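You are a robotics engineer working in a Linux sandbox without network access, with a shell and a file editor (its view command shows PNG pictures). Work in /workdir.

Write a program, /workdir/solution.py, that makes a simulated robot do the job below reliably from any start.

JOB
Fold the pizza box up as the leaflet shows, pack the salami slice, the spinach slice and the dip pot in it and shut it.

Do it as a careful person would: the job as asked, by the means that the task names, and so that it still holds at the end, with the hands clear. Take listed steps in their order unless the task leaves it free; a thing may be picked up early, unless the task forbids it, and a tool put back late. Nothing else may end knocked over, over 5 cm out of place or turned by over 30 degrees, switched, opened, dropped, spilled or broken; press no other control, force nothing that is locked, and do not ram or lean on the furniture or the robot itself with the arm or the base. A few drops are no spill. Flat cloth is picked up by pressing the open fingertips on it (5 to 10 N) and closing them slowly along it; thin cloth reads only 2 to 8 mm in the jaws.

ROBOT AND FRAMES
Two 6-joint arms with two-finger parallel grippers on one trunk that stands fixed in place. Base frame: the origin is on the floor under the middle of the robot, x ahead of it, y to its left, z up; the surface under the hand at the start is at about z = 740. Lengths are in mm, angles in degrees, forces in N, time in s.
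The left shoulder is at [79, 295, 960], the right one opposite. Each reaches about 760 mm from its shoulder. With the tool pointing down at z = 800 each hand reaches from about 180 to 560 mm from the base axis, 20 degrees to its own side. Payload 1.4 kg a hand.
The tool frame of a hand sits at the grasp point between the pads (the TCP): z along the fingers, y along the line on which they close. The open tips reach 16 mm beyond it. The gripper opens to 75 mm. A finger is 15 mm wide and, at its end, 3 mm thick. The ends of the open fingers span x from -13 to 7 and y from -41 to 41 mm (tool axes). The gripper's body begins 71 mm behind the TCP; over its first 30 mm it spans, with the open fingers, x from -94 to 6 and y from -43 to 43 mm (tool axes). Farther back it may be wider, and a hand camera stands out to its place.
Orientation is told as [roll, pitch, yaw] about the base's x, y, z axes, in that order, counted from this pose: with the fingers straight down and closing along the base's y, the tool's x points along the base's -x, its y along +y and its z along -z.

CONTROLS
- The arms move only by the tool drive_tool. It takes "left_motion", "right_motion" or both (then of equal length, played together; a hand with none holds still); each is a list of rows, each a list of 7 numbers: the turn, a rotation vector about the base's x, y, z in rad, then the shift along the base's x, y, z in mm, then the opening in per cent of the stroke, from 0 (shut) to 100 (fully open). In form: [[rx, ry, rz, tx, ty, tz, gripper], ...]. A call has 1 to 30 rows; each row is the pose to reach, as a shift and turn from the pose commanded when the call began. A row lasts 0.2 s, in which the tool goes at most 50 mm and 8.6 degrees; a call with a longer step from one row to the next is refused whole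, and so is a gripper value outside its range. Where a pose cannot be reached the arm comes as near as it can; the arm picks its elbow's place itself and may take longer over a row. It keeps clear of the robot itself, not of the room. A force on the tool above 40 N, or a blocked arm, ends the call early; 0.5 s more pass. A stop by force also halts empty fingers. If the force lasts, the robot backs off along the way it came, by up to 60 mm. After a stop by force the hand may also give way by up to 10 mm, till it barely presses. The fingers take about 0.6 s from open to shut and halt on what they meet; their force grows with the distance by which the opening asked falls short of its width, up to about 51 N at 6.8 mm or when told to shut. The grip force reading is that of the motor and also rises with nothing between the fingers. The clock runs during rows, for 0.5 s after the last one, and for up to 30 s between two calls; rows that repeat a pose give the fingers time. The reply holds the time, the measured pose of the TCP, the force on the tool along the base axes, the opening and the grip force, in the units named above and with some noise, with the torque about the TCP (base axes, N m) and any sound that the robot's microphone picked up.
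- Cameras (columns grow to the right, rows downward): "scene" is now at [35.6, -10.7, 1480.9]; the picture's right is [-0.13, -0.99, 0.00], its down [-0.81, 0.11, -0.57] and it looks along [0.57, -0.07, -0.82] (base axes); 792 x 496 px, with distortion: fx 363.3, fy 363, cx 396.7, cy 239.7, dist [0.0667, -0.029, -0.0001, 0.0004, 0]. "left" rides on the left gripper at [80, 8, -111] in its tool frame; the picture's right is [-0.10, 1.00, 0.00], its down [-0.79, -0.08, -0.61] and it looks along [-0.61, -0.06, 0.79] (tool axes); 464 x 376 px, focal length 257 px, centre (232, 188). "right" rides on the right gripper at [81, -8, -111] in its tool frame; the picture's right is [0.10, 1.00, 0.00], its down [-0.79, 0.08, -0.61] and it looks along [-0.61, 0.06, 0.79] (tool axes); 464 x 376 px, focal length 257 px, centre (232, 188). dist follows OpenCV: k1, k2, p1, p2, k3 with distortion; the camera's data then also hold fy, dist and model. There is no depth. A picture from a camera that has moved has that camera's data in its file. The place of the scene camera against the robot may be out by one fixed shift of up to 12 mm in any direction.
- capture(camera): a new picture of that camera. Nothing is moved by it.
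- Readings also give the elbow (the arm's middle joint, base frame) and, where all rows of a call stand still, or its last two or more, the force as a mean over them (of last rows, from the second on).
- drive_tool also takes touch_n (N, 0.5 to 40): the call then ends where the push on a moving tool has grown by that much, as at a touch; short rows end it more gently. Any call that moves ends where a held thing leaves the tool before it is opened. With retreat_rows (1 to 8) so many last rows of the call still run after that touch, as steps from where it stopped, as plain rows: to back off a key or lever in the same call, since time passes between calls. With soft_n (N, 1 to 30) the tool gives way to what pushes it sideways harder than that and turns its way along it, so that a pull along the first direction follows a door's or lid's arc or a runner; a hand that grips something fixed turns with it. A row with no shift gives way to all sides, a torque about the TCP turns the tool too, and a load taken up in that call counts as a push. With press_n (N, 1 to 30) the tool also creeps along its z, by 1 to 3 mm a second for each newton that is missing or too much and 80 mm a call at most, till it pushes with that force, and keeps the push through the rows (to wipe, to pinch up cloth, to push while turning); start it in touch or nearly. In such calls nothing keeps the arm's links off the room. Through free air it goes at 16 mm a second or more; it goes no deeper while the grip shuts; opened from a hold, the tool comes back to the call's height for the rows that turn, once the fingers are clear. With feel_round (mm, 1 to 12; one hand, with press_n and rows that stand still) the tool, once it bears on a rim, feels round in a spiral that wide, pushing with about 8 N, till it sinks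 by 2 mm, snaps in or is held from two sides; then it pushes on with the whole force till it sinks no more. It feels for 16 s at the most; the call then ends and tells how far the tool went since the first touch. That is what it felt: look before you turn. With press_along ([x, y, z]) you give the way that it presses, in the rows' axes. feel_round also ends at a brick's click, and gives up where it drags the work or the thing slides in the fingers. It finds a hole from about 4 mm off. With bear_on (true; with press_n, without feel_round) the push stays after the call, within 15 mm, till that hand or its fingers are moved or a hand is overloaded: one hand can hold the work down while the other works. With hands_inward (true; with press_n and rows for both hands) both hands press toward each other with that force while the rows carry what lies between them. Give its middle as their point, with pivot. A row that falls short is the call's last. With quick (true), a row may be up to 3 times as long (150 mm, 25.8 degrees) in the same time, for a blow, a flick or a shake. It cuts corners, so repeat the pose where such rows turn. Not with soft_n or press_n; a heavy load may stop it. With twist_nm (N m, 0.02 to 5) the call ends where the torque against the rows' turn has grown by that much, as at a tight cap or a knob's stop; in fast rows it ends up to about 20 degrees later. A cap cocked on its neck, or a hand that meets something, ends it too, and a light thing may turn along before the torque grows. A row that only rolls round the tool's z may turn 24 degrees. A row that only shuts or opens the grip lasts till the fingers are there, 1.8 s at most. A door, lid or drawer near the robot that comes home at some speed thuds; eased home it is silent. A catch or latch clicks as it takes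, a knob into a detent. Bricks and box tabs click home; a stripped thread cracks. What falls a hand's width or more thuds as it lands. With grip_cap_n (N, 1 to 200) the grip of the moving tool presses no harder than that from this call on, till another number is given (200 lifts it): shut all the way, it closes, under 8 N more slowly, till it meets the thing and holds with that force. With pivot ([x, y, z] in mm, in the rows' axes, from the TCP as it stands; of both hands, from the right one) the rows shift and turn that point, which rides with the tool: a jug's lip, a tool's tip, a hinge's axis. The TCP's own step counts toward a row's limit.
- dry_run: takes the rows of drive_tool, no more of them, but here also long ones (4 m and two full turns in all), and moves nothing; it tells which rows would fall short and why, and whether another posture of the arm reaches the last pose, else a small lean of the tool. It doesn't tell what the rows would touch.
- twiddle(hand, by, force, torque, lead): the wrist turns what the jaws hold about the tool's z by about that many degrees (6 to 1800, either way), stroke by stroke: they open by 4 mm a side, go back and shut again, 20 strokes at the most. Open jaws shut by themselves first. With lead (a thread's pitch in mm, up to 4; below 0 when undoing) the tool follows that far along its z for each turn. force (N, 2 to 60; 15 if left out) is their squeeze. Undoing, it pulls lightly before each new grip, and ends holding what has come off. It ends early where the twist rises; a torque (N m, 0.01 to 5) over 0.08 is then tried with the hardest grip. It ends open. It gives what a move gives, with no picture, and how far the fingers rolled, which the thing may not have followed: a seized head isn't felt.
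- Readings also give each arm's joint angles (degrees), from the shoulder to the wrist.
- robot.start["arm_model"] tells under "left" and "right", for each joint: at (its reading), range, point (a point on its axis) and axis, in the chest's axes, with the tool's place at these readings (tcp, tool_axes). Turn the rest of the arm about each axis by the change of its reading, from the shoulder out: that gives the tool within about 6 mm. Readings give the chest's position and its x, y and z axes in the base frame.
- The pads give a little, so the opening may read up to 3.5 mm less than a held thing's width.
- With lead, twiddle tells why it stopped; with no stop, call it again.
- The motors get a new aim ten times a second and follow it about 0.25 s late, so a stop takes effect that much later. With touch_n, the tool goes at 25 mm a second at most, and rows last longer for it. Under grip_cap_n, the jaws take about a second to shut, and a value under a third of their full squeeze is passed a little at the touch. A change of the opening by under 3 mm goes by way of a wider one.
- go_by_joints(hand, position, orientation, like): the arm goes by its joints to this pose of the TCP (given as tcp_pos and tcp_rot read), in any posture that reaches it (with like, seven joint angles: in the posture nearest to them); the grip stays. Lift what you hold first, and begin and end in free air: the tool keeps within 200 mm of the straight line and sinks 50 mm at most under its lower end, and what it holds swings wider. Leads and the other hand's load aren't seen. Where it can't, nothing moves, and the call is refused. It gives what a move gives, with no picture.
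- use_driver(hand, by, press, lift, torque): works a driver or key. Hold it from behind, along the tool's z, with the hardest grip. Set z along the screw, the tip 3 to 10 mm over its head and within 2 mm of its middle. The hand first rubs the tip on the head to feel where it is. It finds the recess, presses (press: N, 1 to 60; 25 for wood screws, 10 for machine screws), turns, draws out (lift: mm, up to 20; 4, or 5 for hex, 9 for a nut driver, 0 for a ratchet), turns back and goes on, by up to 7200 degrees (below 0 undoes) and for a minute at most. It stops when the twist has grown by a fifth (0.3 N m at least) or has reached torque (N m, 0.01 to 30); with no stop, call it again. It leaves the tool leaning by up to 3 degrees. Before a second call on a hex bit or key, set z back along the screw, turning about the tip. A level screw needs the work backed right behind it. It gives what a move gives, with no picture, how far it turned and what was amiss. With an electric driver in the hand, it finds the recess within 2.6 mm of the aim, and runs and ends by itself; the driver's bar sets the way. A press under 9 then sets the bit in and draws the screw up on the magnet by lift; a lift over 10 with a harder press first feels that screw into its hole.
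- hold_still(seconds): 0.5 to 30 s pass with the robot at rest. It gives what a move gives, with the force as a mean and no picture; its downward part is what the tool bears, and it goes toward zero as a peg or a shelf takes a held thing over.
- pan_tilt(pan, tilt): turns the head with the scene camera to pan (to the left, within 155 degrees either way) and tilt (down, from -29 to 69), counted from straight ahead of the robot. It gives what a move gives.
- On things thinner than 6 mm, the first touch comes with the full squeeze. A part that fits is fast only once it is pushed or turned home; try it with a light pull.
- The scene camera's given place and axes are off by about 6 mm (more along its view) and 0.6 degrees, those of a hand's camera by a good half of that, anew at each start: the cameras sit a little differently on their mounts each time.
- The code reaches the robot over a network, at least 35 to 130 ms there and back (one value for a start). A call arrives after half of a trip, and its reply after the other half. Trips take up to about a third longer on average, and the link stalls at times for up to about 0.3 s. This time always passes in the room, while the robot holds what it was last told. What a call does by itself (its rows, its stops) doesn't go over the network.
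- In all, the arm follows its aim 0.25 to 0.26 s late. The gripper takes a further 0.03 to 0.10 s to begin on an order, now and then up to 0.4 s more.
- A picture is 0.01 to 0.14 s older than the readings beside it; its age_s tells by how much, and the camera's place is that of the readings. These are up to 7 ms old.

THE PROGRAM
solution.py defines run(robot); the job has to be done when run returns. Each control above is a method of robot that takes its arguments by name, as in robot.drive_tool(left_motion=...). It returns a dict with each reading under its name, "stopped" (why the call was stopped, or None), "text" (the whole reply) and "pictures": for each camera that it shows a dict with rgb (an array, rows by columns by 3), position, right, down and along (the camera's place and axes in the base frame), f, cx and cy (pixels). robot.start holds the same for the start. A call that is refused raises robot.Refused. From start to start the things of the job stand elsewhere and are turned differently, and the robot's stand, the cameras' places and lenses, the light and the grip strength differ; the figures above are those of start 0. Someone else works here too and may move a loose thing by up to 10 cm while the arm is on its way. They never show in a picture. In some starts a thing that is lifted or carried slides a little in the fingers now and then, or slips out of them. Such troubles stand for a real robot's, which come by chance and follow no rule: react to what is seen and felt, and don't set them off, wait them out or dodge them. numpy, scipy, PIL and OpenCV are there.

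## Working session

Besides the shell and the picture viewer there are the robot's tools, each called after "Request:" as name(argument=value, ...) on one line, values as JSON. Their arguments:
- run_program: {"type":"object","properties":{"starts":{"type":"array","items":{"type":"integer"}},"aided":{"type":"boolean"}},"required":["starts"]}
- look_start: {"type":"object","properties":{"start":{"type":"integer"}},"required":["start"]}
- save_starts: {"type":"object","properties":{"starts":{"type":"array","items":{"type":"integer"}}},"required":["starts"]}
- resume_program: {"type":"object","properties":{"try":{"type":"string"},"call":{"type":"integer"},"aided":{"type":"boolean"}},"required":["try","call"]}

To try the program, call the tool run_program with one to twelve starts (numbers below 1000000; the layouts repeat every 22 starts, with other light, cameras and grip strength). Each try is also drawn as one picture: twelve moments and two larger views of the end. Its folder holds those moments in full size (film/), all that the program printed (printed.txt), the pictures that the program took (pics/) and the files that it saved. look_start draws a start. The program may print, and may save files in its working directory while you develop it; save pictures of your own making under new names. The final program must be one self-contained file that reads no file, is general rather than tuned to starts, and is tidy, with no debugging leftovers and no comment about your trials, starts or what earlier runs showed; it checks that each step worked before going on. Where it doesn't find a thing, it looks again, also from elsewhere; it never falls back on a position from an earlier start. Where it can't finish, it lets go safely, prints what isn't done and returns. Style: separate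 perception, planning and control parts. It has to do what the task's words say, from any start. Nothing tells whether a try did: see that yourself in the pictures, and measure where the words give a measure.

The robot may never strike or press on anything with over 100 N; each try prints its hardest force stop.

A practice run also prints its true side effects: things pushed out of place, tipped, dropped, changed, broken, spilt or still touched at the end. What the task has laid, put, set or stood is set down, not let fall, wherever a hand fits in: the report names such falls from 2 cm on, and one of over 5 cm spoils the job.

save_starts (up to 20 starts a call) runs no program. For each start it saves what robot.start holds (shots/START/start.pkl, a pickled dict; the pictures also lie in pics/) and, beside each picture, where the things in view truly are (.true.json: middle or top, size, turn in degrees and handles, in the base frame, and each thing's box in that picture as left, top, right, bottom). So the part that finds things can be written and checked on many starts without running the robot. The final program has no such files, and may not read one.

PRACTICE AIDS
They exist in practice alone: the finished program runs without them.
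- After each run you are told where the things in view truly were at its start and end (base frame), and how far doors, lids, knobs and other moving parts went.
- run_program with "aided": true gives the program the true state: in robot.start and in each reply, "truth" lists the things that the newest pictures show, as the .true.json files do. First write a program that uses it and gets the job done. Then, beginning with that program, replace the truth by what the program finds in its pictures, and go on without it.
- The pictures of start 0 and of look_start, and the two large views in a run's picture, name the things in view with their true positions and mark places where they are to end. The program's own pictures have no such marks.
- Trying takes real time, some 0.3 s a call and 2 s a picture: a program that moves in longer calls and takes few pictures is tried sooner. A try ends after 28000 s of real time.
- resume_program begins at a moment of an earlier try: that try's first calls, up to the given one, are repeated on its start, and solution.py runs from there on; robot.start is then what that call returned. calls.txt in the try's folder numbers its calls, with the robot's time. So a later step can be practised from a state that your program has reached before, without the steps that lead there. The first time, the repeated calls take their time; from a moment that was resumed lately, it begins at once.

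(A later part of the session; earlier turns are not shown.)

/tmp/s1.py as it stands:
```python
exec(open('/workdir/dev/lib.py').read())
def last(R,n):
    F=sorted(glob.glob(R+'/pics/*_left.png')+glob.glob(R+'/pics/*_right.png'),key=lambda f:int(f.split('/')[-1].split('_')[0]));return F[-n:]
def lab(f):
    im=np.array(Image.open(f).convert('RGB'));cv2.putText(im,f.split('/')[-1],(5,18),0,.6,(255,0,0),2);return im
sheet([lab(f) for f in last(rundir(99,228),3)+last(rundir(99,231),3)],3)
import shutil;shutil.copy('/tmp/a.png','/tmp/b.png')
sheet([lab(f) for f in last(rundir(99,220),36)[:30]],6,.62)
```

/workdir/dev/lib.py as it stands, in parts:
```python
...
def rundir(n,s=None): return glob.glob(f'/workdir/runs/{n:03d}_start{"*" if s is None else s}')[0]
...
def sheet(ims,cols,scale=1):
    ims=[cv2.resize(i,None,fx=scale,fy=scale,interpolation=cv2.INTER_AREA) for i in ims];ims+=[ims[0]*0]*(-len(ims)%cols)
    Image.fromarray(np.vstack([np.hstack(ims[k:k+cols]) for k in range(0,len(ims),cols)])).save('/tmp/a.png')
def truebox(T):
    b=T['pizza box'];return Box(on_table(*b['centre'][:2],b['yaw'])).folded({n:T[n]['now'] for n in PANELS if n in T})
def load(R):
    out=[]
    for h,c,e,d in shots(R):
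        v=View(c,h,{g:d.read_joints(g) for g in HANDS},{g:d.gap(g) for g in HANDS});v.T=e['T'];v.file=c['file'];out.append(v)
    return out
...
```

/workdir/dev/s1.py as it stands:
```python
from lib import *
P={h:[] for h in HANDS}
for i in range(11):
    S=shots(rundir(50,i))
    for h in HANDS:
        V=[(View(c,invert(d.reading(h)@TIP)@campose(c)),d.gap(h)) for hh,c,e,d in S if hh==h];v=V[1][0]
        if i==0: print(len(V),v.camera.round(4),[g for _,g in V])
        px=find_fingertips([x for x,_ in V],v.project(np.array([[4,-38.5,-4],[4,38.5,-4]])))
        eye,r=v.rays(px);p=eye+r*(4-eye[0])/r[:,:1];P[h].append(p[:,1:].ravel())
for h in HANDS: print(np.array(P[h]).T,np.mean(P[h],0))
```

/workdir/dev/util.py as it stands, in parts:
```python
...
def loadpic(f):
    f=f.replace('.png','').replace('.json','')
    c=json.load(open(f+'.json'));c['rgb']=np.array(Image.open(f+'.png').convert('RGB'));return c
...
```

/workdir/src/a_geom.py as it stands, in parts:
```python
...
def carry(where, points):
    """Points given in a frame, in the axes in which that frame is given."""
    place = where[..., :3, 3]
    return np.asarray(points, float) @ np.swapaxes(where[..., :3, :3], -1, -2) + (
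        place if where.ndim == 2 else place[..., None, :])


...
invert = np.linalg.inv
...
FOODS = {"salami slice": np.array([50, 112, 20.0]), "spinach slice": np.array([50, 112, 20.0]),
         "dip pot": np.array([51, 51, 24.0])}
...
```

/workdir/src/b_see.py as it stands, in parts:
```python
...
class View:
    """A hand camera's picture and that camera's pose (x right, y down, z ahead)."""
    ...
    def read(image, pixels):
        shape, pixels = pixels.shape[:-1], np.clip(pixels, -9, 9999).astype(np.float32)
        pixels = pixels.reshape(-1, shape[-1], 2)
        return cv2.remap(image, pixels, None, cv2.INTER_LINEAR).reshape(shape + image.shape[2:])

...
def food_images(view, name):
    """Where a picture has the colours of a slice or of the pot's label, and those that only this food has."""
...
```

View /tmp/b.png

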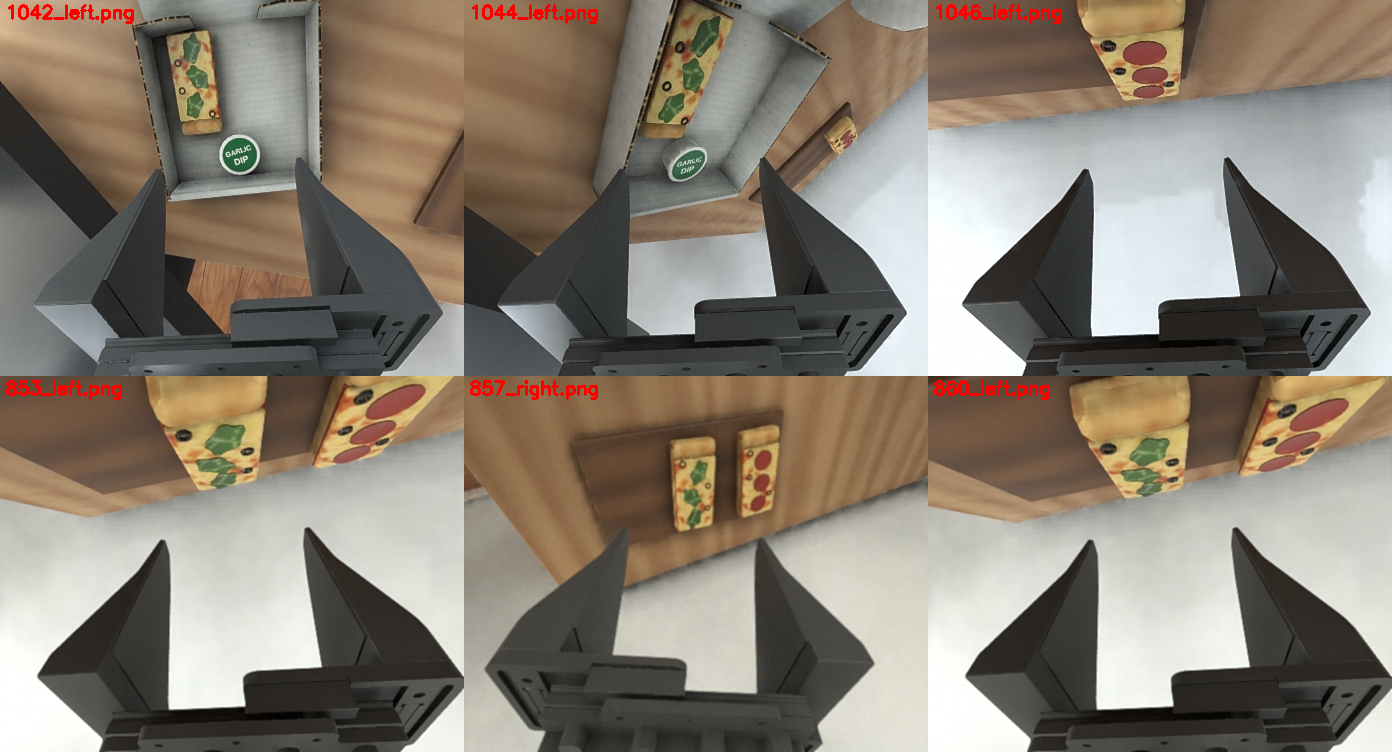

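View /tmp/a.png

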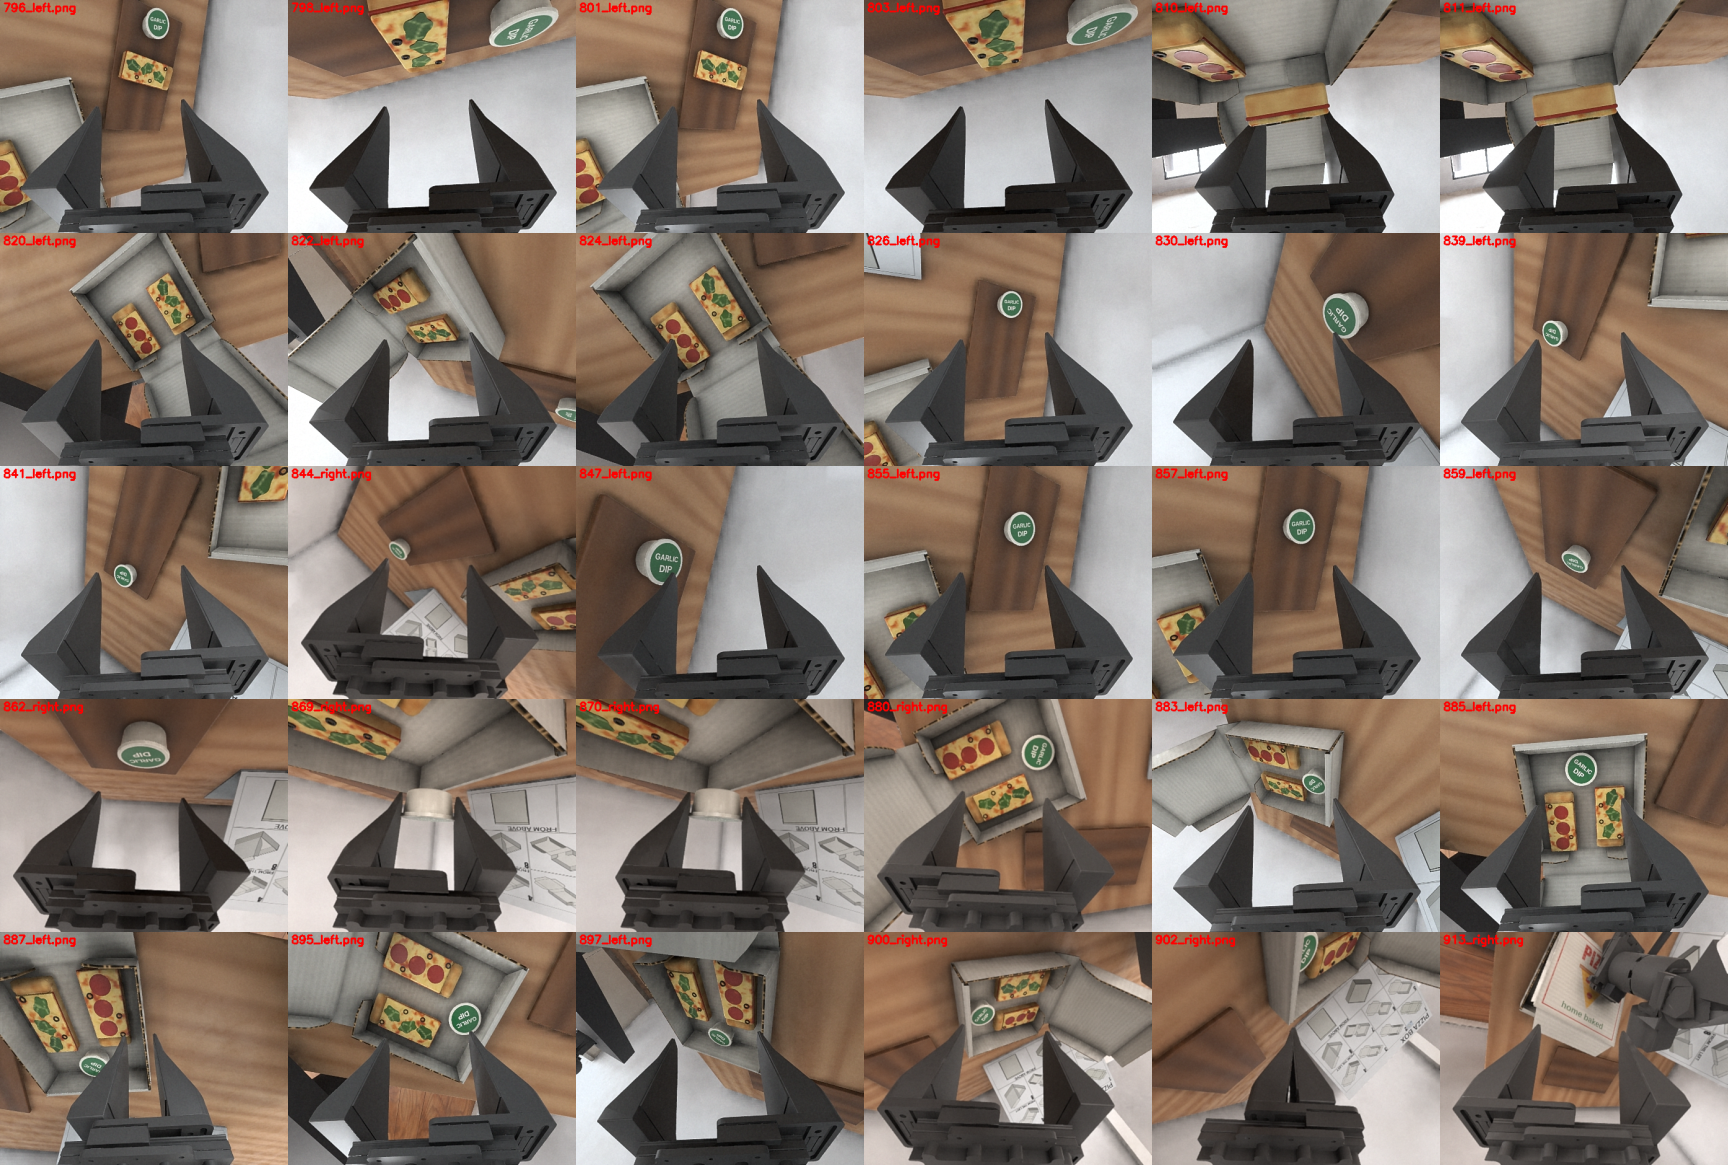

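```bash
cd /workdir; sed -n 776,925p src/c_plan.py; grep -n "FOODS\b" src/a_geom.py; grep -n '"lid flap"\|"inner wall"\|"floor"\|"wall top"\|"front wall"\|"back wall"\|"lid"' src/a_geom.py; cat runs/099_start220/printed.txt; ls runs/099_start220/film; cat runs/099_start231/pics/860_left.json
```

```text
class Carry:
    """A food is gripped across its width, carried level, and set down in its slot in the box or on the board."""

    SLOTS = {"dip pot": [(0, -54)], "slice": [(-43, 29), (43, 29)]}

    def __init__(self, size, grasp, slot, lift=78.0):
        self.grasp, self.slot, self.lift, self.down = grasp, slot, lift, grasp.placed(slot)
        self.wide = grasp.opened()
        self.open = self.down.but(gap=size[0] + 8, squeeze=0)
        self.load = carry(invert(grasp.tip()), grid([-0.5, 0.5], np.linspace(-0.5, 0.5, 5), [0, 1]) * size)

    def outline(self):
        return [self.open, self.open.idle(self.lift)]

    def way(self, hand, food, goal):
        """From over the food to over its slot in the frame `goal`, turning only about the vertical."""
        arm, first, last = ARMS[hand], self.grasp.placed(food), self.down.idle(self.lift).placed(goal)
        first, keys = first.idle(last.point[2] - first.point[2]), []
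        for tip in arm.forward(np.linspace(arm.joints(first.tip()), arm.joints(last.tip()), 14)):
            spin = tip[:3, :3] @ first.axes.T
            yaw = atand(spin[1, 0] - spin[0, 1], spin[0, 0] + spin[1, 1])
            keys.append(first.but(point=np.r_[tip[:2, 3], last.point[2]], axes=turn(UP, yaw) @ first.axes))
        return keys

    def margin(self, room, hand, food, goal, walls):
        """The margin from the grip to the end of the way, with these points of the box's walls and lid about."""
        way, walls = self.way(hand, food, goal), obstacles_of(walls)
        high = walls[walls[:, 2] > TABLE + self.lift]
        load = clearance(carry(np.array([key.tip() for key in way]), self.load), 0, high)
        return min(room.margins(hand, [self.wide.placed(food), *way], np.eye(4), walls).min(), load.min() / 2)

    def takes_up(self, hand, food):
        """The large balls of the hand as it grips."""
        arm = ARMS[hand]
        balls = obstacles_of(arm.balls(arm.joints(food @ self.grasp.tip()), STROKE), arm.radii)[:len(arm.shape)]
        return balls[balls[:, 3] >= 20]


def grasps_of(name, skews=(0,), shorts=(-15, 0, 15, 30)):
    """Ways to grip a food, in its own frame, and their costs. At a far slant the camera may need the fingers raised."""
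    headings, shorts = (range(0, 360, 15), (0, 6)) if name == "dip pot" else ((0, 180), shorts)
    ways = grid(headings, skews, (-24, -12, 0, 10, 20, 28, 35, 41, 46, 51), (0, -5, 5, -10, 10), shorts, (0, 5))
    heights = np.interp(np.abs(ways[:, 2]), [0, 46], [3, 6]) + 28 * np.abs(sind(ways[:, 3])) + ways[:, 5]
    low = heights + 25 * np.abs(sind(ways[:, 3])) < FOODS[name][2] - 7.5
    grasps = [Key(np.array([-short, 0, height]), turn(UP, skew) @ turn(X, lean) @ pointing(0, tilt, 0),
                  FOODS[name][0] + 0.4 * abs(skew), squeeze=STROKE).placed(pose(turn(UP, 90 + heading), NOWHERE))
              for (heading, skew, tilt, lean, short, _), height in zip(ways[low], heights[low])]
    return grasps, np.abs(ways[low]) @ [0, 0.3, 0.08, 0.3, 0.12, 0.3]


def touches_of(name):
    """Ways to lay shut fingertips on top of a food, which reach farther than any grip, and their costs."""
    angles = grid(range(0, 360, 15), range(36, 77, 8), (-90, 90))
    return [Key(FOODS[name] * UP, pointing(*each), 0, -4 * UP) for each in angles], 0.08 * angles[:, 1]


def reaching(room, name, grasps, costs, count):
    """The best of these grips by which either hand reaches a food where it lies, with their costs."""
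    where, about_it = room.things[name][0], room.around(name)
    for hand in HANDS:
        margins = np.min([about_it.margins(hand, [grasp.opened().idle(above) for grasp in grasps], where)
                          for above in (0, 60)], 0)
        scores = Option(hand, None, [], costs).score(margins)
        for index in np.argsort(-scores)[:count]:
            if margins[index] > ENOUGH:
                yield hand, grasps[index], AMPLE - scores[index]


def carry_task(room, box, name, options, goal=None):
    """The task of carrying a food by one of these options, into the box or else to a slot in the frame `goal`."""
    where, about_it, walls = room.things[name][0], room.around(name), standing(box)

    def check(option, place):
        return option.move.margin(about_it, option.hand, where, place if goal is None else goal, carry(place, walls))

    best = min(options, key=lambda option: option.cost, default=None)
    shuns = best.move.takes_up(best.hand, where) if best else ()
    return Task(options, cloud_of(box), (), BEARING[:4] * 1.4, check, shuns)


def pack_task(room, box, name, packed):
    """Grips that reach a food, each with the free places in the box at which the hand fits."""
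    round_, walls, options = name == "dip pot", standing(box), []
    slots = Carry.SLOTS[name if round_ else "slice"]
    for other in packed.keys() - {"dip pot"}:
        slots = [max(slots, key=lambda slot: np.hypot(*(packed[other][:2, 3] - slot)))]
    for hand, grasp, cost in reaching(room, name, *grasps_of(name), 6 if round_ else 16):
        for slot, yaw in itertools.product(slots, range(0, 360, 20 if round_ else 180)):
            move = Carry(FOODS[name], grasp, pose(turn(UP, yaw), [*slot, CARD]))
            if hand_room(hand, [move.open.idle(above) for above in (0, 30, 60)], walls, 2).min() > 0:
                options.append(Option(hand, move, move.outline(), cost))
    return carry_task(room, box, name, options)


def awkwardness(name, places):
    """The distance of a food from the arm that grips it best. A slice counts as farther if it lies across the way."""
    ways = np.array([(places[..., :3, 3] - arm.base)[..., :2] for arm in ARMS.values()])
    across = (unit(ways) * places[..., :2, 0]).sum(-1) * (name != "dip pot")
    return (np.linalg.norm(ways, axis=-1) + 130 * across ** 2).min(0)


def relay_task(room, box, name):
    """Ways to take a far food to a handier place on the board: a slice is lifted, even in a skew grip, and the pot
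    is drawn along by its lid. The box need only stay within reach and out of the way."""
    (where, size), board, about_it, options = room.things[name], room.things["board"][0], room.around(name), []
    if name == "dip pot":
        grasps, lift, farthest = touches_of(name), 0, 85
    else:
        grasps, lift, farthest = grasps_of(name, (0, -13, 13, -24, 24), (0, 20, 40)), 32, np.inf
    slots = on_table(*grid(range(-36, 37, 12), range(-96, 97, 12), range(0, 360, 10)).T, BOARD[2] - TABLE)
    moves = invert(where) @ board @ slots
    gains = awkwardness(name, where) - awkwardness(name, board @ slots) - 0.03 * np.abs(yaw_of(moves))
    gains *= about_it.fixtures(carry(board @ slots, rectangle(size, 10, 20)[0])).min(-1) > 20
    gains *= np.linalg.norm(moves[:, :3, 3], axis=1) < farthest
    for hand, grasp, cost in reaching(room, name, *grasps, 10):
        scores = gains * (about_it.rate(hand, [grasp.opened(), grasp.idle(60)], board @ slots) > GOOD + 1)
        if scores.max() > 15:
            move = Carry(size, grasp, slots[scores.argmax()], lift)
            options += [Option(hand, move, [Key(70 * UP, pointing(heading, 0, 0), 0)], cost - scores.max() / 8)
                        for heading in range(0, 360, 120)]
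    return carry_task(room, box, name, options, board)


def viewpoint(room, target, earlier, postures_now, obstacles):
    """A hand and its joint angles for a look at a point from afar, from another direction than the earlier looks."""
    ray = unit([-0.36, 0, 0.93])
    keys = [Key(target - axes @ (distance * ray + [80, 0, -127]), axes, STROKE) for distance in (290, 350)
            for heading in range(0, 360, 30) for tilt in (5, 20, 35) for roll in range(0, 360, 30)
            for axes in [pointing(heading, tilt, roll)] if (axes @ ray)[2] < -0.6]
    rays = np.array([key.axes @ ray for key in keys])
    scores = -rays[:, 2] * (5 if earlier else 25)
    for view in earlier:
        scores -= 30 * ramp(rays @ unit(target - view.camera[:3, 3]), cosd(45), 1)
    behind = target + rays * (TABLE - target[2] - 40) / rays[:, 2:]
    scores -= 8 * ramp(carry(invert(room.leaflet), behind)[:, 1], -80, 0)
    choices = []
    for hand in postures_now:
        q, aim, gaps = postures(ARMS[hand], keys, np.eye(4))
        margins = room.margin(ARMS[hand], q, aim, gaps, obstacles[hand])
        total = scores + 5 * np.minimum(margins, 8) - np.abs(q - postures_now[hand]).max(-1) / 20
        choices.append((total.max(), hand, q[total.argmax()]))
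    return max(choices, key=lambda choice: choice[0])[1:]
252:FOODS = {"salami slice": np.array([50, 112, 20.0]), "spinach slice": np.array([50, 112, 20.0]),
298:        "floor": Panel("", (0, 0), (1, 0), whole((91.5, -96.5), (91.5, 96.5))),
299:        "front wall": Panel("floor", (0, -96.5), (0, -1), whole((93, -145.5), (93, -96.5))),
300:        "wall top": Panel("front wall", (0, -145.5), (0, -1), whole((89, -152.5), (89, -145.5))),
301:        "inner wall": Panel("wall top", (0, -152.5), (0, -1), whole((86, -199.5), (89, -152.5))),
302:        "back wall": Panel("floor", (0, 96.5), (0, 1), whole((91.5, 96.5), (91.5, 145.5))),
303:        "lid": Panel("back wall", (0, 145.5), (0, 1), whole((87, 145.5), (87, 329))),
304:        "lid flap": Panel("lid", (0, 329), (0, 1), whole((82, 329), (71, 369))),
311:        panels[side] = Panel("floor", (s * 91.5, 0), (s, 0), mirror(
317:        panels[name + " lid wing"] = Panel("lid", (s * 87, 250), (s, 0), mirror(
319:        panels[name + " tab"] = Panel("inner wall", (s * 50, -199.5), (0, -1), mirror(
Trying to fold the left side: a move ended early: stopped in row 2 (left hand): the force on the tool passed its limit at 40 N (the readings are from after the stop); the commanded pose is now the measured one.
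The box is folded, packed and shut.
00_0s.png
01_85s.png
02_128s.png
03_215s.png
04_358s.png
05_561s.png
06_774s.png
07_1083s.png
08_1349s.png
09_1668s.png
10_1958s.png
11_2355s.png
{"position": [531.5, 31.3, 833.3], "right": [0.8198, 0.5603, 0.1185], "down": [-0.0514, -0.1341, 0.9896], "along": [0.5703, -0.8174, -0.0811], "f": 257.3, "cx": 232.0, "cy": 188.0, "age_s": 0.115}
```

```bash
cd /workdir; cat > /tmp/s2.py <<'E'
exec(open('/tmp/s1.py').read().split('sheet(')[0])
F=last(rundir(99,220),14)
sheet([lab(f) for f in [F[0]]+F[2:3]+F[4:]],4,.9)
E
dev/py /tmp/s2.py; sed -n '/^class Shut/,/^class Option/p' src/c_plan.py | head -90
```

```text
class Shut:
    """The fingers' slanted edges push the back wall upright and roll onto its top, where they keep it by friction.
    Once the lid is low its wings keep the wall up, and the hand goes on to press the lid home."""

    UPRIGHT = {"back wall": 90, "lid": 57, "left back ear": 90, "right back ear": 90}
    TUCKED = 166.0

    def __init__(self, tilt, overhang):
        self.tilt = tilt
        near = self.key(34, 42, 0, 0, 6)
        self.hover = near.moved([0, overhang + 45, 25])
        self.push = [near.moved([0, overhang + 20, 5]), near]
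        self.push += sweep(self.key, [(36, 42, 0, 0), (65, 48, 4, 1), (90, 56, 7, 1),
                                      (90, 76, 7, 4), (90, 90, 6, 8), (90, 90, 3.5, 12)])
        off = self.key(86, 80, 0, 0, 3)
        self.press = off.but(point=np.array([0, 8, 52.0]), force=-6 * UP)
        self.cross = [*sweep(self.key, [(90, 90, 3.5, 12), (86, 90, 0, 0)]),
                      off.idle(8), off.idle(45), self.press.idle(42),
                      *(self.press.idle(above) for above in (28, 20, 14, 8, 0)), self.press]

    def key(self, wall, slope, forward, down, off=CARD / 2):
        axes = frame(X * sind(self.tilt) - backward(slope) * cosd(self.tilt), backward(slope - 90))
        corner = lid_crease(wall) + backward(wall) + off * backward(wall - 90)
        return Key(corner + axes @ [9, 0, 10], axes, 0, -forward * Y - down * UP)

    def outline(self):
        return [self.hover, *self.push[1::4], self.press, self.press.idle(70)]


class Tuck:
    """The hand first keeps the box from sliding ahead. Then the back of a finger bends the lid's flap in
    by its edge, takes that edge down behind the front wall by friction, and stays there as a shoehorn."""

    HINGE, BENT, LOW = lid_crease(90), 174.0, -1.0

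    def __init__(self, facing, tilt, slide):
        self.wall, self.slide = Flap("front wall", facing, tilt, 0), slide
        self.stop = Key(np.array([0, -103, 38.0]), turn(X, 46) @ self.wall.upright, 0)
        self.come = [self.stop.moved([0, -40, 60]), self.stop.moved([0, -12, 0])]
        self.horn = self.key(self.BENT, self.LOW, 24)
        self.leave = [self.horn.moved(-by * self.horn.axes[:, 2]) for by in (0, 45, 90)]

    def key(self, distance, rise, lean, push=0.0):
        """The finger's back at the flap's edge, which lies that far from the lid's hinge and rises by that angle."""
        axes, outward = turn(X, lean) @ self.wall.upright, backward(180 - rise)
        edge = self.HINGE + distance * outward + self.slide * X
        return Key(edge + 15 * axes[:, 2] - 7 * backward(lean), axes, 36, -push * outward, self.wall.inner)

    def bend(self, lid, flap):
        """From before the edge of the flap, with the two creases at these angles, down into the box."""
        _, back, up = PANELS["lid"].length * backward(90 + lid) + PANELS["lid flap"].length * backward(90 + lid + flap)
        distance, rise = np.hypot(back, up), atand(up, -back)
        return [self.key(distance + 30, rise, 8),
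                *sweep(self.key, [(distance + 16, rise, 8, 0), (distance, rise, 8, 0), (self.BENT + 4, rise, 10, 2),
                                  (self.BENT, self.LOW, 24, 2.5)], 8)]

    def outline(self):
        return [self.stop, self.come[0], self.bend(57, 57)[0], self.horn, self.leave[-1]]


def box_distance(points, low, high):
    """The signed distance from points to a block whose sides run along the axes."""
    outside = [np.maximum(a - points[..., k], points[..., k] - b) for k, (a, b) in enumerate(zip(low, high))]
    inside = np.minimum(functools.reduce(np.maximum, outside), 0)
    return np.sqrt(sum(np.maximum(each, 0) ** 2 for each in outside)) + inside


def clearance(middles, radii, obstacles):
    """The least distance from each set of balls to obstacles given as rows of x, y, z and radius."""
    if not len(obstacles):
        return np.full(middles.shape[:-2], np.inf)
    parts = np.array_split(middles.reshape(-1, 3), 1 + middles.size * len(obstacles) // 600000)
    distances = np.concatenate([(cdist(part, obstacles[:, :3]) - obstacles[:, 3]).min(1) for part in parts])
    return (distances.reshape(middles.shape[:-1]) - radii).min(-1)


def obstacles_of(middles, radii=0.0):
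    """Balls as rows of x, y, z and radius."""
    return np.concatenate([middles, (middles[..., 0] * 0 + radii)[..., None]], -1).reshape(-1, 4)


def loads(keys, where):
    """The forces of keys given in the frame `where`, and the points at which they act."""
    forces = np.array([key.force for key in keys]) @ np.swapaxes(where[..., :3, :3], -1, -2)
    return forces, carry(where, [key.point for key in keys])


def postures(arm, keys, where):
    """Joint angles, motor aims and gaps for keys given in the frame `where` (or in each of many frames)."""
    q = arm.joints(where[..., None, :, :] @ np.array([key.tip() for key in keys]))
```

View /tmp/a.png

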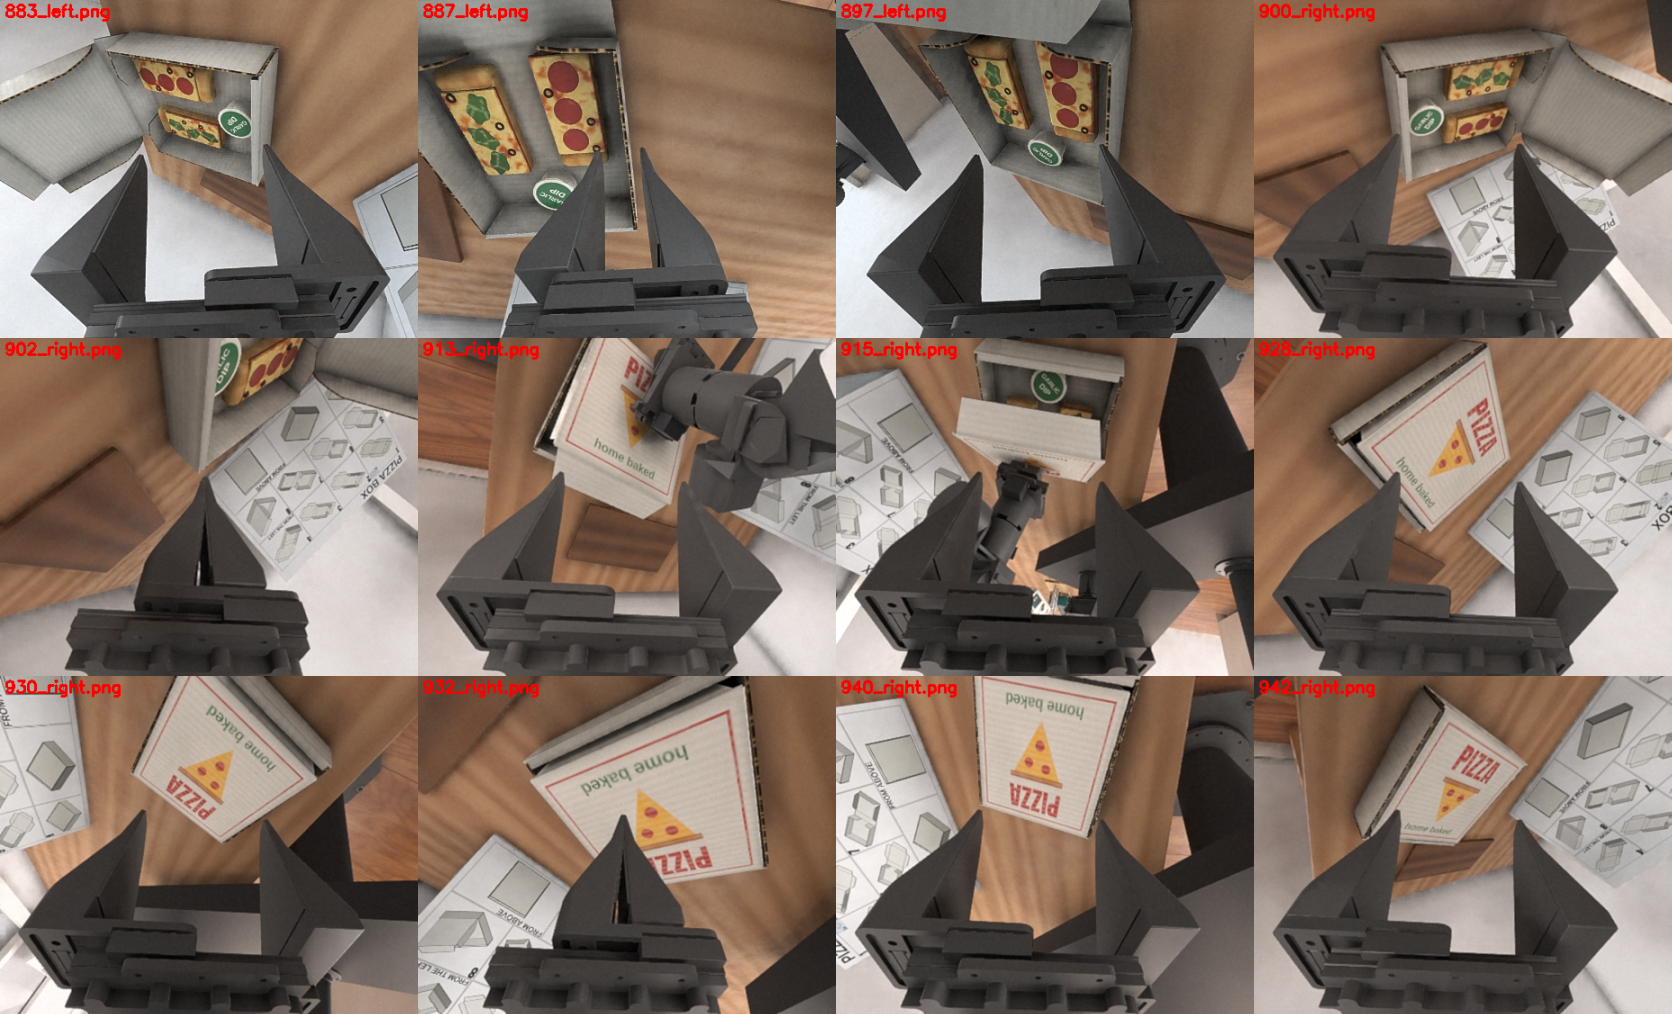

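```bash
cd /workdir; sed -n 252,254p src/a_geom.py; sed -n 556,581p src/c_plan.py; sed -n 749,774p src/c_plan.py; cat > /tmp/s3.py <<'E'
exec(open('/tmp/s1.py').read().split('sheet(')[0])
for R in sorted(glob.glob('/workdir/runs/09[78]_*')):
    L=pickle.load(open(R+'/log.pkl','rb'));o={}
    for e in L:
        T=e.get('T')
        if T and 'pizza box' in T:
            W=truebox(T).where
            for n in FOODS:
                if n in T:
                    p=carry(invert(W),np.array(T[n]['centre'],float))
                    if abs(p[:2]).max()<80 and p[2]<17: o.setdefault(n,[]).append(p[:2])
    print(R[-8:],*[f"{n[:3]} {o[n][min(6,len(o[n])-1)].round()} {o[n][-1].round()}" for n in FOODS if n in o])
ims=[]
for f in ('099_start228/pics/1046_left','099_start231/pics/860_left','099_start220/pics/798_left'):
    c=loadpic('/workdir/runs/'+f+'.png');v=View(c,'left',None,None);n='salami slice' if '228' in f else 'spinach slice'
    print(np.median(c['rgb'][-32:-4,150:-150],axis=(0,1)))
    a,b=food_images(v,n);ims+=[np.clip(v.rgb*185,0,255).astype(np.uint8),(np.dstack([a,b,np.clip(v.wood,0,1)])*255).astype(np.uint8)]
for s in (228,231,220):
    print(np.array([np.median(np.array(Image.open(f).convert('RGB'))[-32:-4,150:-150],axis=(0,1)) for f in last(rundir(99,s),999) if 'left' in f][:60:6]).tolist())
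sheet(ims[::2]+ims[1::2],3,.9)
E
dev/py /tmp/s3.py; grep -n "View(" src/*.py; sed -n '/def snap/,/def measure/p' src/d_ctrl.py
```

```text
FOODS = {"salami slice": np.array([50, 112, 20.0]), "spinach slice": np.array([50, 112, 20.0]),
         "dip pot": np.array([51, 51, 24.0])}
LEAFLET_FACE = turn(X, -20) @ UP
def standing(*boxes):
    """Points on those parts of the box that stand up from the table, in the box frame."""
    points = cloud_of(*boxes)
    return points[points[:, 2] > 12]


def hand_room(hand, keys, points, first=6):
    """How far the hand, from its ball number `first` on, keeps from points at each key."""
    shape = ARMS[hand].shape[first:]
    middles = np.array([carry(key.tip(), shape[:, :3] + key.gap * shape[:, 4:] * Y) for key in keys])
    return clearance(middles, shape[:, 3], obstacles_of(points))


def clear_of(points, keys):
    return [key for key, room in zip(keys, hand_room("left", keys, points, 0)) if room > 12]


def floor_holds(force, rows, *boxes):
    """Ways for shut fingertips to press on the box's floor, clear of its walls."""
    slants = [(tilt, roll) for tilt in (8, 20, 32, 42)
              for roll in (-90, -45, 0, 45, 90, 180) if tilt < 40 or abs(roll) > 45]
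    return clear_of(standing(*boxes), [
        Key(spot, pointing(heading, *slant), 0, -force * UP) for spot in grid((-50, 0, 50), rows, [CARD])
        for heading in range(0, 360, 45) for slant in slants])


def plan_slide(room, box, goal):
    """A hand, its hold on the box, and as much of the way to the goal as it can take the box.
    The jaws pinch a side that stands, or else two spread fingertips press on the floor."""
    path = slide_path(box.where, goal)
    cloud, keys = box.cloud(), []
    for side in ("left side", "right side"):
        if box.angles[side] > 70:
            flaps = [Flap(side, facing, tilt, slide) for facing in (1, -1)
                     for tilt in range(-24, 25, 12) for slide in (-40, 0, 40)]
            slant = turn(PANELS[side].axis, box.angles[side] - 90)
            pinches = [Key(flap.origin + slant @ (30 * UP), slant @ flap.upright, 24, squeeze=STROKE) for flap in flaps]
            keys += clear_of(cloud[cloud[:, 2] > 66], pinches)
    keys = keys or clear_of(standing(box), [
        Key(spot, pointing(heading, tilt, 0), 60, -10 * UP) for spot in grid((-45, 0, 45), (-45, 0, 45), [CARD])
        for heading in range(0, 360, 20) for tilt in (-15, 0, 15, 30)])
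    choices = []
    for hand in HANDS:
        margins = np.minimum(room.margins(hand, keys, path), room.margins(hand, [key.idle(70) for key in keys], path))
        margins = np.minimum.accumulate(margins)
        for key, column in zip(keys, margins.T):
            count = int((column > GOOD).sum())
            score = 8 * count + min(column[count - 1], AMPLE) - 8 * np.hypot(*key.axes[:2, 2])
            choices.append((score, count, hand, key))
    _, count, hand, key = max(choices, key=lambda choice: choice[0])
    return hand, key, path[:count]

start102
start103 sal [-42.  26.] [-43.  26.] spi [44. 29.] [44. 29.] dip [  2. -55.] [  2. -57.]
start104
start108 sal [42. 30.] [42. 29.] spi [-39.  32.] [-38.  31.] dip [ -0. -50.] [  0. -52.]
_start88 sal [-45.  26.] [-45.  27.] spi [37. 30.] [38. 29.] dip [ -8. -51.] [ -7. -52.]
_start89 sal [-42.  29.] [-42.  28.] spi [46. 34.] [45. 33.] dip [  3. -54.] [  2. -58.]
_start91 sal [45. 26.] [45. 27.] spi [-40.  27.] [-40.  27.] dip [ -4. -53.] [ -3. -54.]
_start92 sal [42. 28.] [42. 28.] spi [-43.  29.] [-44.  29.] dip [ -9. -51.] [ -8. -53.]
_start93 sal [-41.  30.] [-40.  29.] spi [42. 33.] [42. 33.] dip [  0. -51.] [  0. -55.]
_start96 sal [43. 32.] [43. 31.] spi [-41.  29.] [-41.  29.] dip [ -1. -54.] [ -1. -58.]
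_start97 sal [46. 27.] [46. 27.] spi [-42.  20.] [-42.  19.] dip [  2. -54.] [  2. -57.]
_start99 sal [47. 27.] [47. 27.] spi [-44.  25.] [-44.  25.] dip [  1. -55.] [  3. -57.]
start112 sal [-44.  25.] [-43.  25.] spi [43. 34.] [44. 32.] dip [  2. -53.] [  2. -57.]
start116 sal [-41.  30.] [-41.  30.] spi [42. 31.] [41. 31.] dip [  3. -53.] [  2. -54.]
start117 sal [43. 32.] [44. 32.] spi [-44.  31.] [-44.  32.] dip [  1. -53.] [  2. -56.]
start120 sal [-43.  31.] [-42.  29.] spi [45. 32.] [44. 31.] dip [  6. -54.] [  7. -56.]
start122 sal [44. 29.] [44. 29.] spi [-45.  28.] [-46.  29.] dip [  3. -50.] [  3. -50.]
start123 sal [45. 26.] [45. 24.] spi [-40.  26.] [-40.  25.] dip [  2. -58.] [  3. -52.]
start124 sal [-42.  27.] [-42.  27.] spi [42. 27.] [43. 27.] dip [ -2. -55.] [ -3. -57.]
start126 sal [-43.  27.] [-44.  26.] spi [45. 24.] [45. 25.] dip [  1. -51.] [  2. -52.]
start127 sal [40. 30.] [41. 29.] spi [-45.  27.] [-45.  26.] dip [  3. -54.] [  3. -54.]
start128 sal [44. 27.] [44. 27.] spi [-40.  27.] [-41.  27.] dip [  1. -52.] [  1. -53.]
start129 sal [42. 27.] [42. 26.] spi [-43.  28.] [-43.  28.] dip [ -3. -55.] [ -4. -57.]
start131 sal [42. 27.] [45. 29.] spi [-43.  35.] [-43.  34.] dip [ -1. -43.] [ -1. -43.]
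[43. 41. 38.]
[47. 43. 38.]
[43. 39. 36.]
[[74.0, 77.0, 78.0], [65.0, 69.0, 71.0], [77.0, 80.0, 80.0], [79.0, 82.0, 82.0], [70.0, 73.0, 73.0], [67.0, 69.0, 70.0], [69.0, 71.0, 72.0], [71.0, 74.0, 74.0], [78.0, 83.0, 85.0], [73.0, 76.0, 76.0]]
[[86.0, 85.0, 81.0], [77.0, 79.0, 75.0], [74.0, 74.0, 69.0], [73.0, 72.0, 68.0], [77.0, 76.0, 72.0], [94.0, 93.0, 88.0], [82.0, 81.0, 77.0], [85.0, 84.0, 80.0], [84.0, 84.0, 80.0], [76.0, 76.0, 72.0]]
[[58.0, 58.0, 58.0], [59.0, 60.0, 61.0], [74.0, 74.0, 74.0], [67.0, 67.0, 67.0], [62.0, 62.0, 63.0], [67.0, 67.0, 67.0], [67.0, 68.0, 68.0], [65.0, 66.0, 66.0], [61.0, 60.0, 60.0], [62.0, 61.0, 61.0]]
src/d_ctrl.py:136:        return View(picture, hand, motors, {each: self.gap(each) for each in HANDS})
    def snap(self, hand):
        picture = self.robot.capture(camera=hand)["pictures"][hand]
        motors = {each: self.read_joints(each) for each in HANDS}
        return View(picture, hand, motors, {each: self.gap(each) for each in HANDS})


class Hands(Driver):
    """Moves about the box: free travel, holding it with one hand while the other works, and looking at it."""

    def __init__(self, robot, tracker, room):
        super().__init__(robot)
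        self.tracker, self.room, self.holding, self.unknown = tracker, room, {}, ()
        self.doubted = self.confirmed = False

    def obstacles(self, hand):
        """The other arm and the box, whose creases may have sprung back if they have not been seen since."""
        other, box = other_hand(hand), self.tracker.box
        shapes = [box.sprung(self.unknown, share) for share in np.linspace(0.4, 1, 7)]
        arm = bulk(ARMS[other], self.joints(other), self.aim(other), self.gap(other))
        return np.vstack([obstacles_of(arm, ARMS[other].radii), obstacles_of(carry(box.where, standing(*shapes)), 4)])

    def travel(self, hand, goal, gap):
        arm, self.trim[hand] = ARMS[hand], np.zeros(6)
        way = self.room.route(arm, self.joints(hand), np.asarray(goal, float), gap, self.obstacles(hand))
        self.follow({hand: [(arm.aim(q), gap) for q in [*way, way[-1], way[-1]]]}, grip_cap_n=FULL_GRIP)
        if hand in self.adrift:
            self.anchor(hand)

    def park(self, *hands):
        for hand in hands:
            if np.abs(self.joints(hand) - PARKED).max() > 8:
                self.travel(hand, PARKED, self.opening[hand])

    def go(self, hand, key):
        self.travel(hand, ARMS[hand].joints(self.tracker.box.where @ key.tip()), key.gap)

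    def do(self, hand, keys, speed=30.0, **options):
        """Plays keys given in the box frame, while a holding hand takes up their sideways push."""
        keys = [key.placed(self.tracker.box.where) for key in keys]
        ways = {other: [hold.but(force=hold.force - 0.8 * key.force * [1, 1, 0]) for key in keys]
                for other, hold in self.holding.items()}
        self.play({**ways, hand: keys}, np.eye(4), speed, **options)

    def make_sure(self, hand, unsure=1.5, load=None):
        """Makes sure by a close look, past the points of a load, that the box is still there."""
        view = self.tracker.prepare(self.snap(hand))
        if load is not None:
            view.hide(carry(self.tip(hand), 1.15 * load))
        if not self.tracker.refine(view, unsure) and not self.confirmed:
            self.doubted = True
            raise Trouble("the box is not where it was")

    def approach(self, hand, hover, near=None, unsure=1.5):
        """Goes over the work, looks, and comes to rest near it."""
        self.go(hand, hover)
        self.make_sure(hand, unsure)
        if near:
            self.do(hand, [near], 20)
            self.settle(hand, near, self.tracker.box.where)

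    def hold(self, hand, key):
        self.approach(hand, key.idle(70))
        self.do(hand, [key.idle(10), *key.touchdown()], 15)
        self.holding = {hand: key.placed(self.tracker.box.where)}

    def let_go(self):
        holding, self.holding = self.holding, {}
        for hand, key in holding.items():
            self.play({hand: [key.idle(), key.idle(8), key.idle(70)]}, np.eye(4), 20)

    def withdraw(self):
        """Frees the hands, a holding one last: each eases off, opens and backs out along its fingers."""
        for hand in sorted(HANDS, key=lambda hand: hand in self.holding):
            self.holding.pop(hand, None)
            self.trim[hand] = np.zeros(6)
            for height in (140, 40):
                tip, gap = invert(self.tracker.box.where) @ self.tip(hand), STROKE * (self.gap(hand) > 1)
                keys = [Key(carry(tip, -back * UP), tip[:3, :3], gap) for back in (2, 4, 6, 8, 10, 12, 30, 50, 70, 90)]
                q, aim, gaps = postures(ARMS[hand], keys, self.tracker.box.where)
                possible = (ARMS[hand].slack(aim) > 1) & (self.room.margin(ARMS[hand], q, aim, gaps) > -4)
                keys = keys[:np.cumprod(possible).sum()]
                if tip[2, 3] < height and keys:
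                    with contextlib.suppress(Trouble):
                        self.do(hand, keys, grip_cap_n=FULL_GRIP)

    def looks(self, target, count):
        """Yields a growing list of views of a point, each from another side."""
        views, free = [], [hand for hand in HANDS if hand not in self.holding]
        for _ in range(count):
            hand, q = viewpoint(self.room, target, views, {each: self.joints(each) for each in free},
                                {each: self.obstacles(each) for each in free})
            self.park(*set(free) - {hand})
            self.travel(hand, q, STROKE)
            views.append(self.tracker.prepare(self.snap(hand)))
            yield views

    def measure(self, *creases):
```

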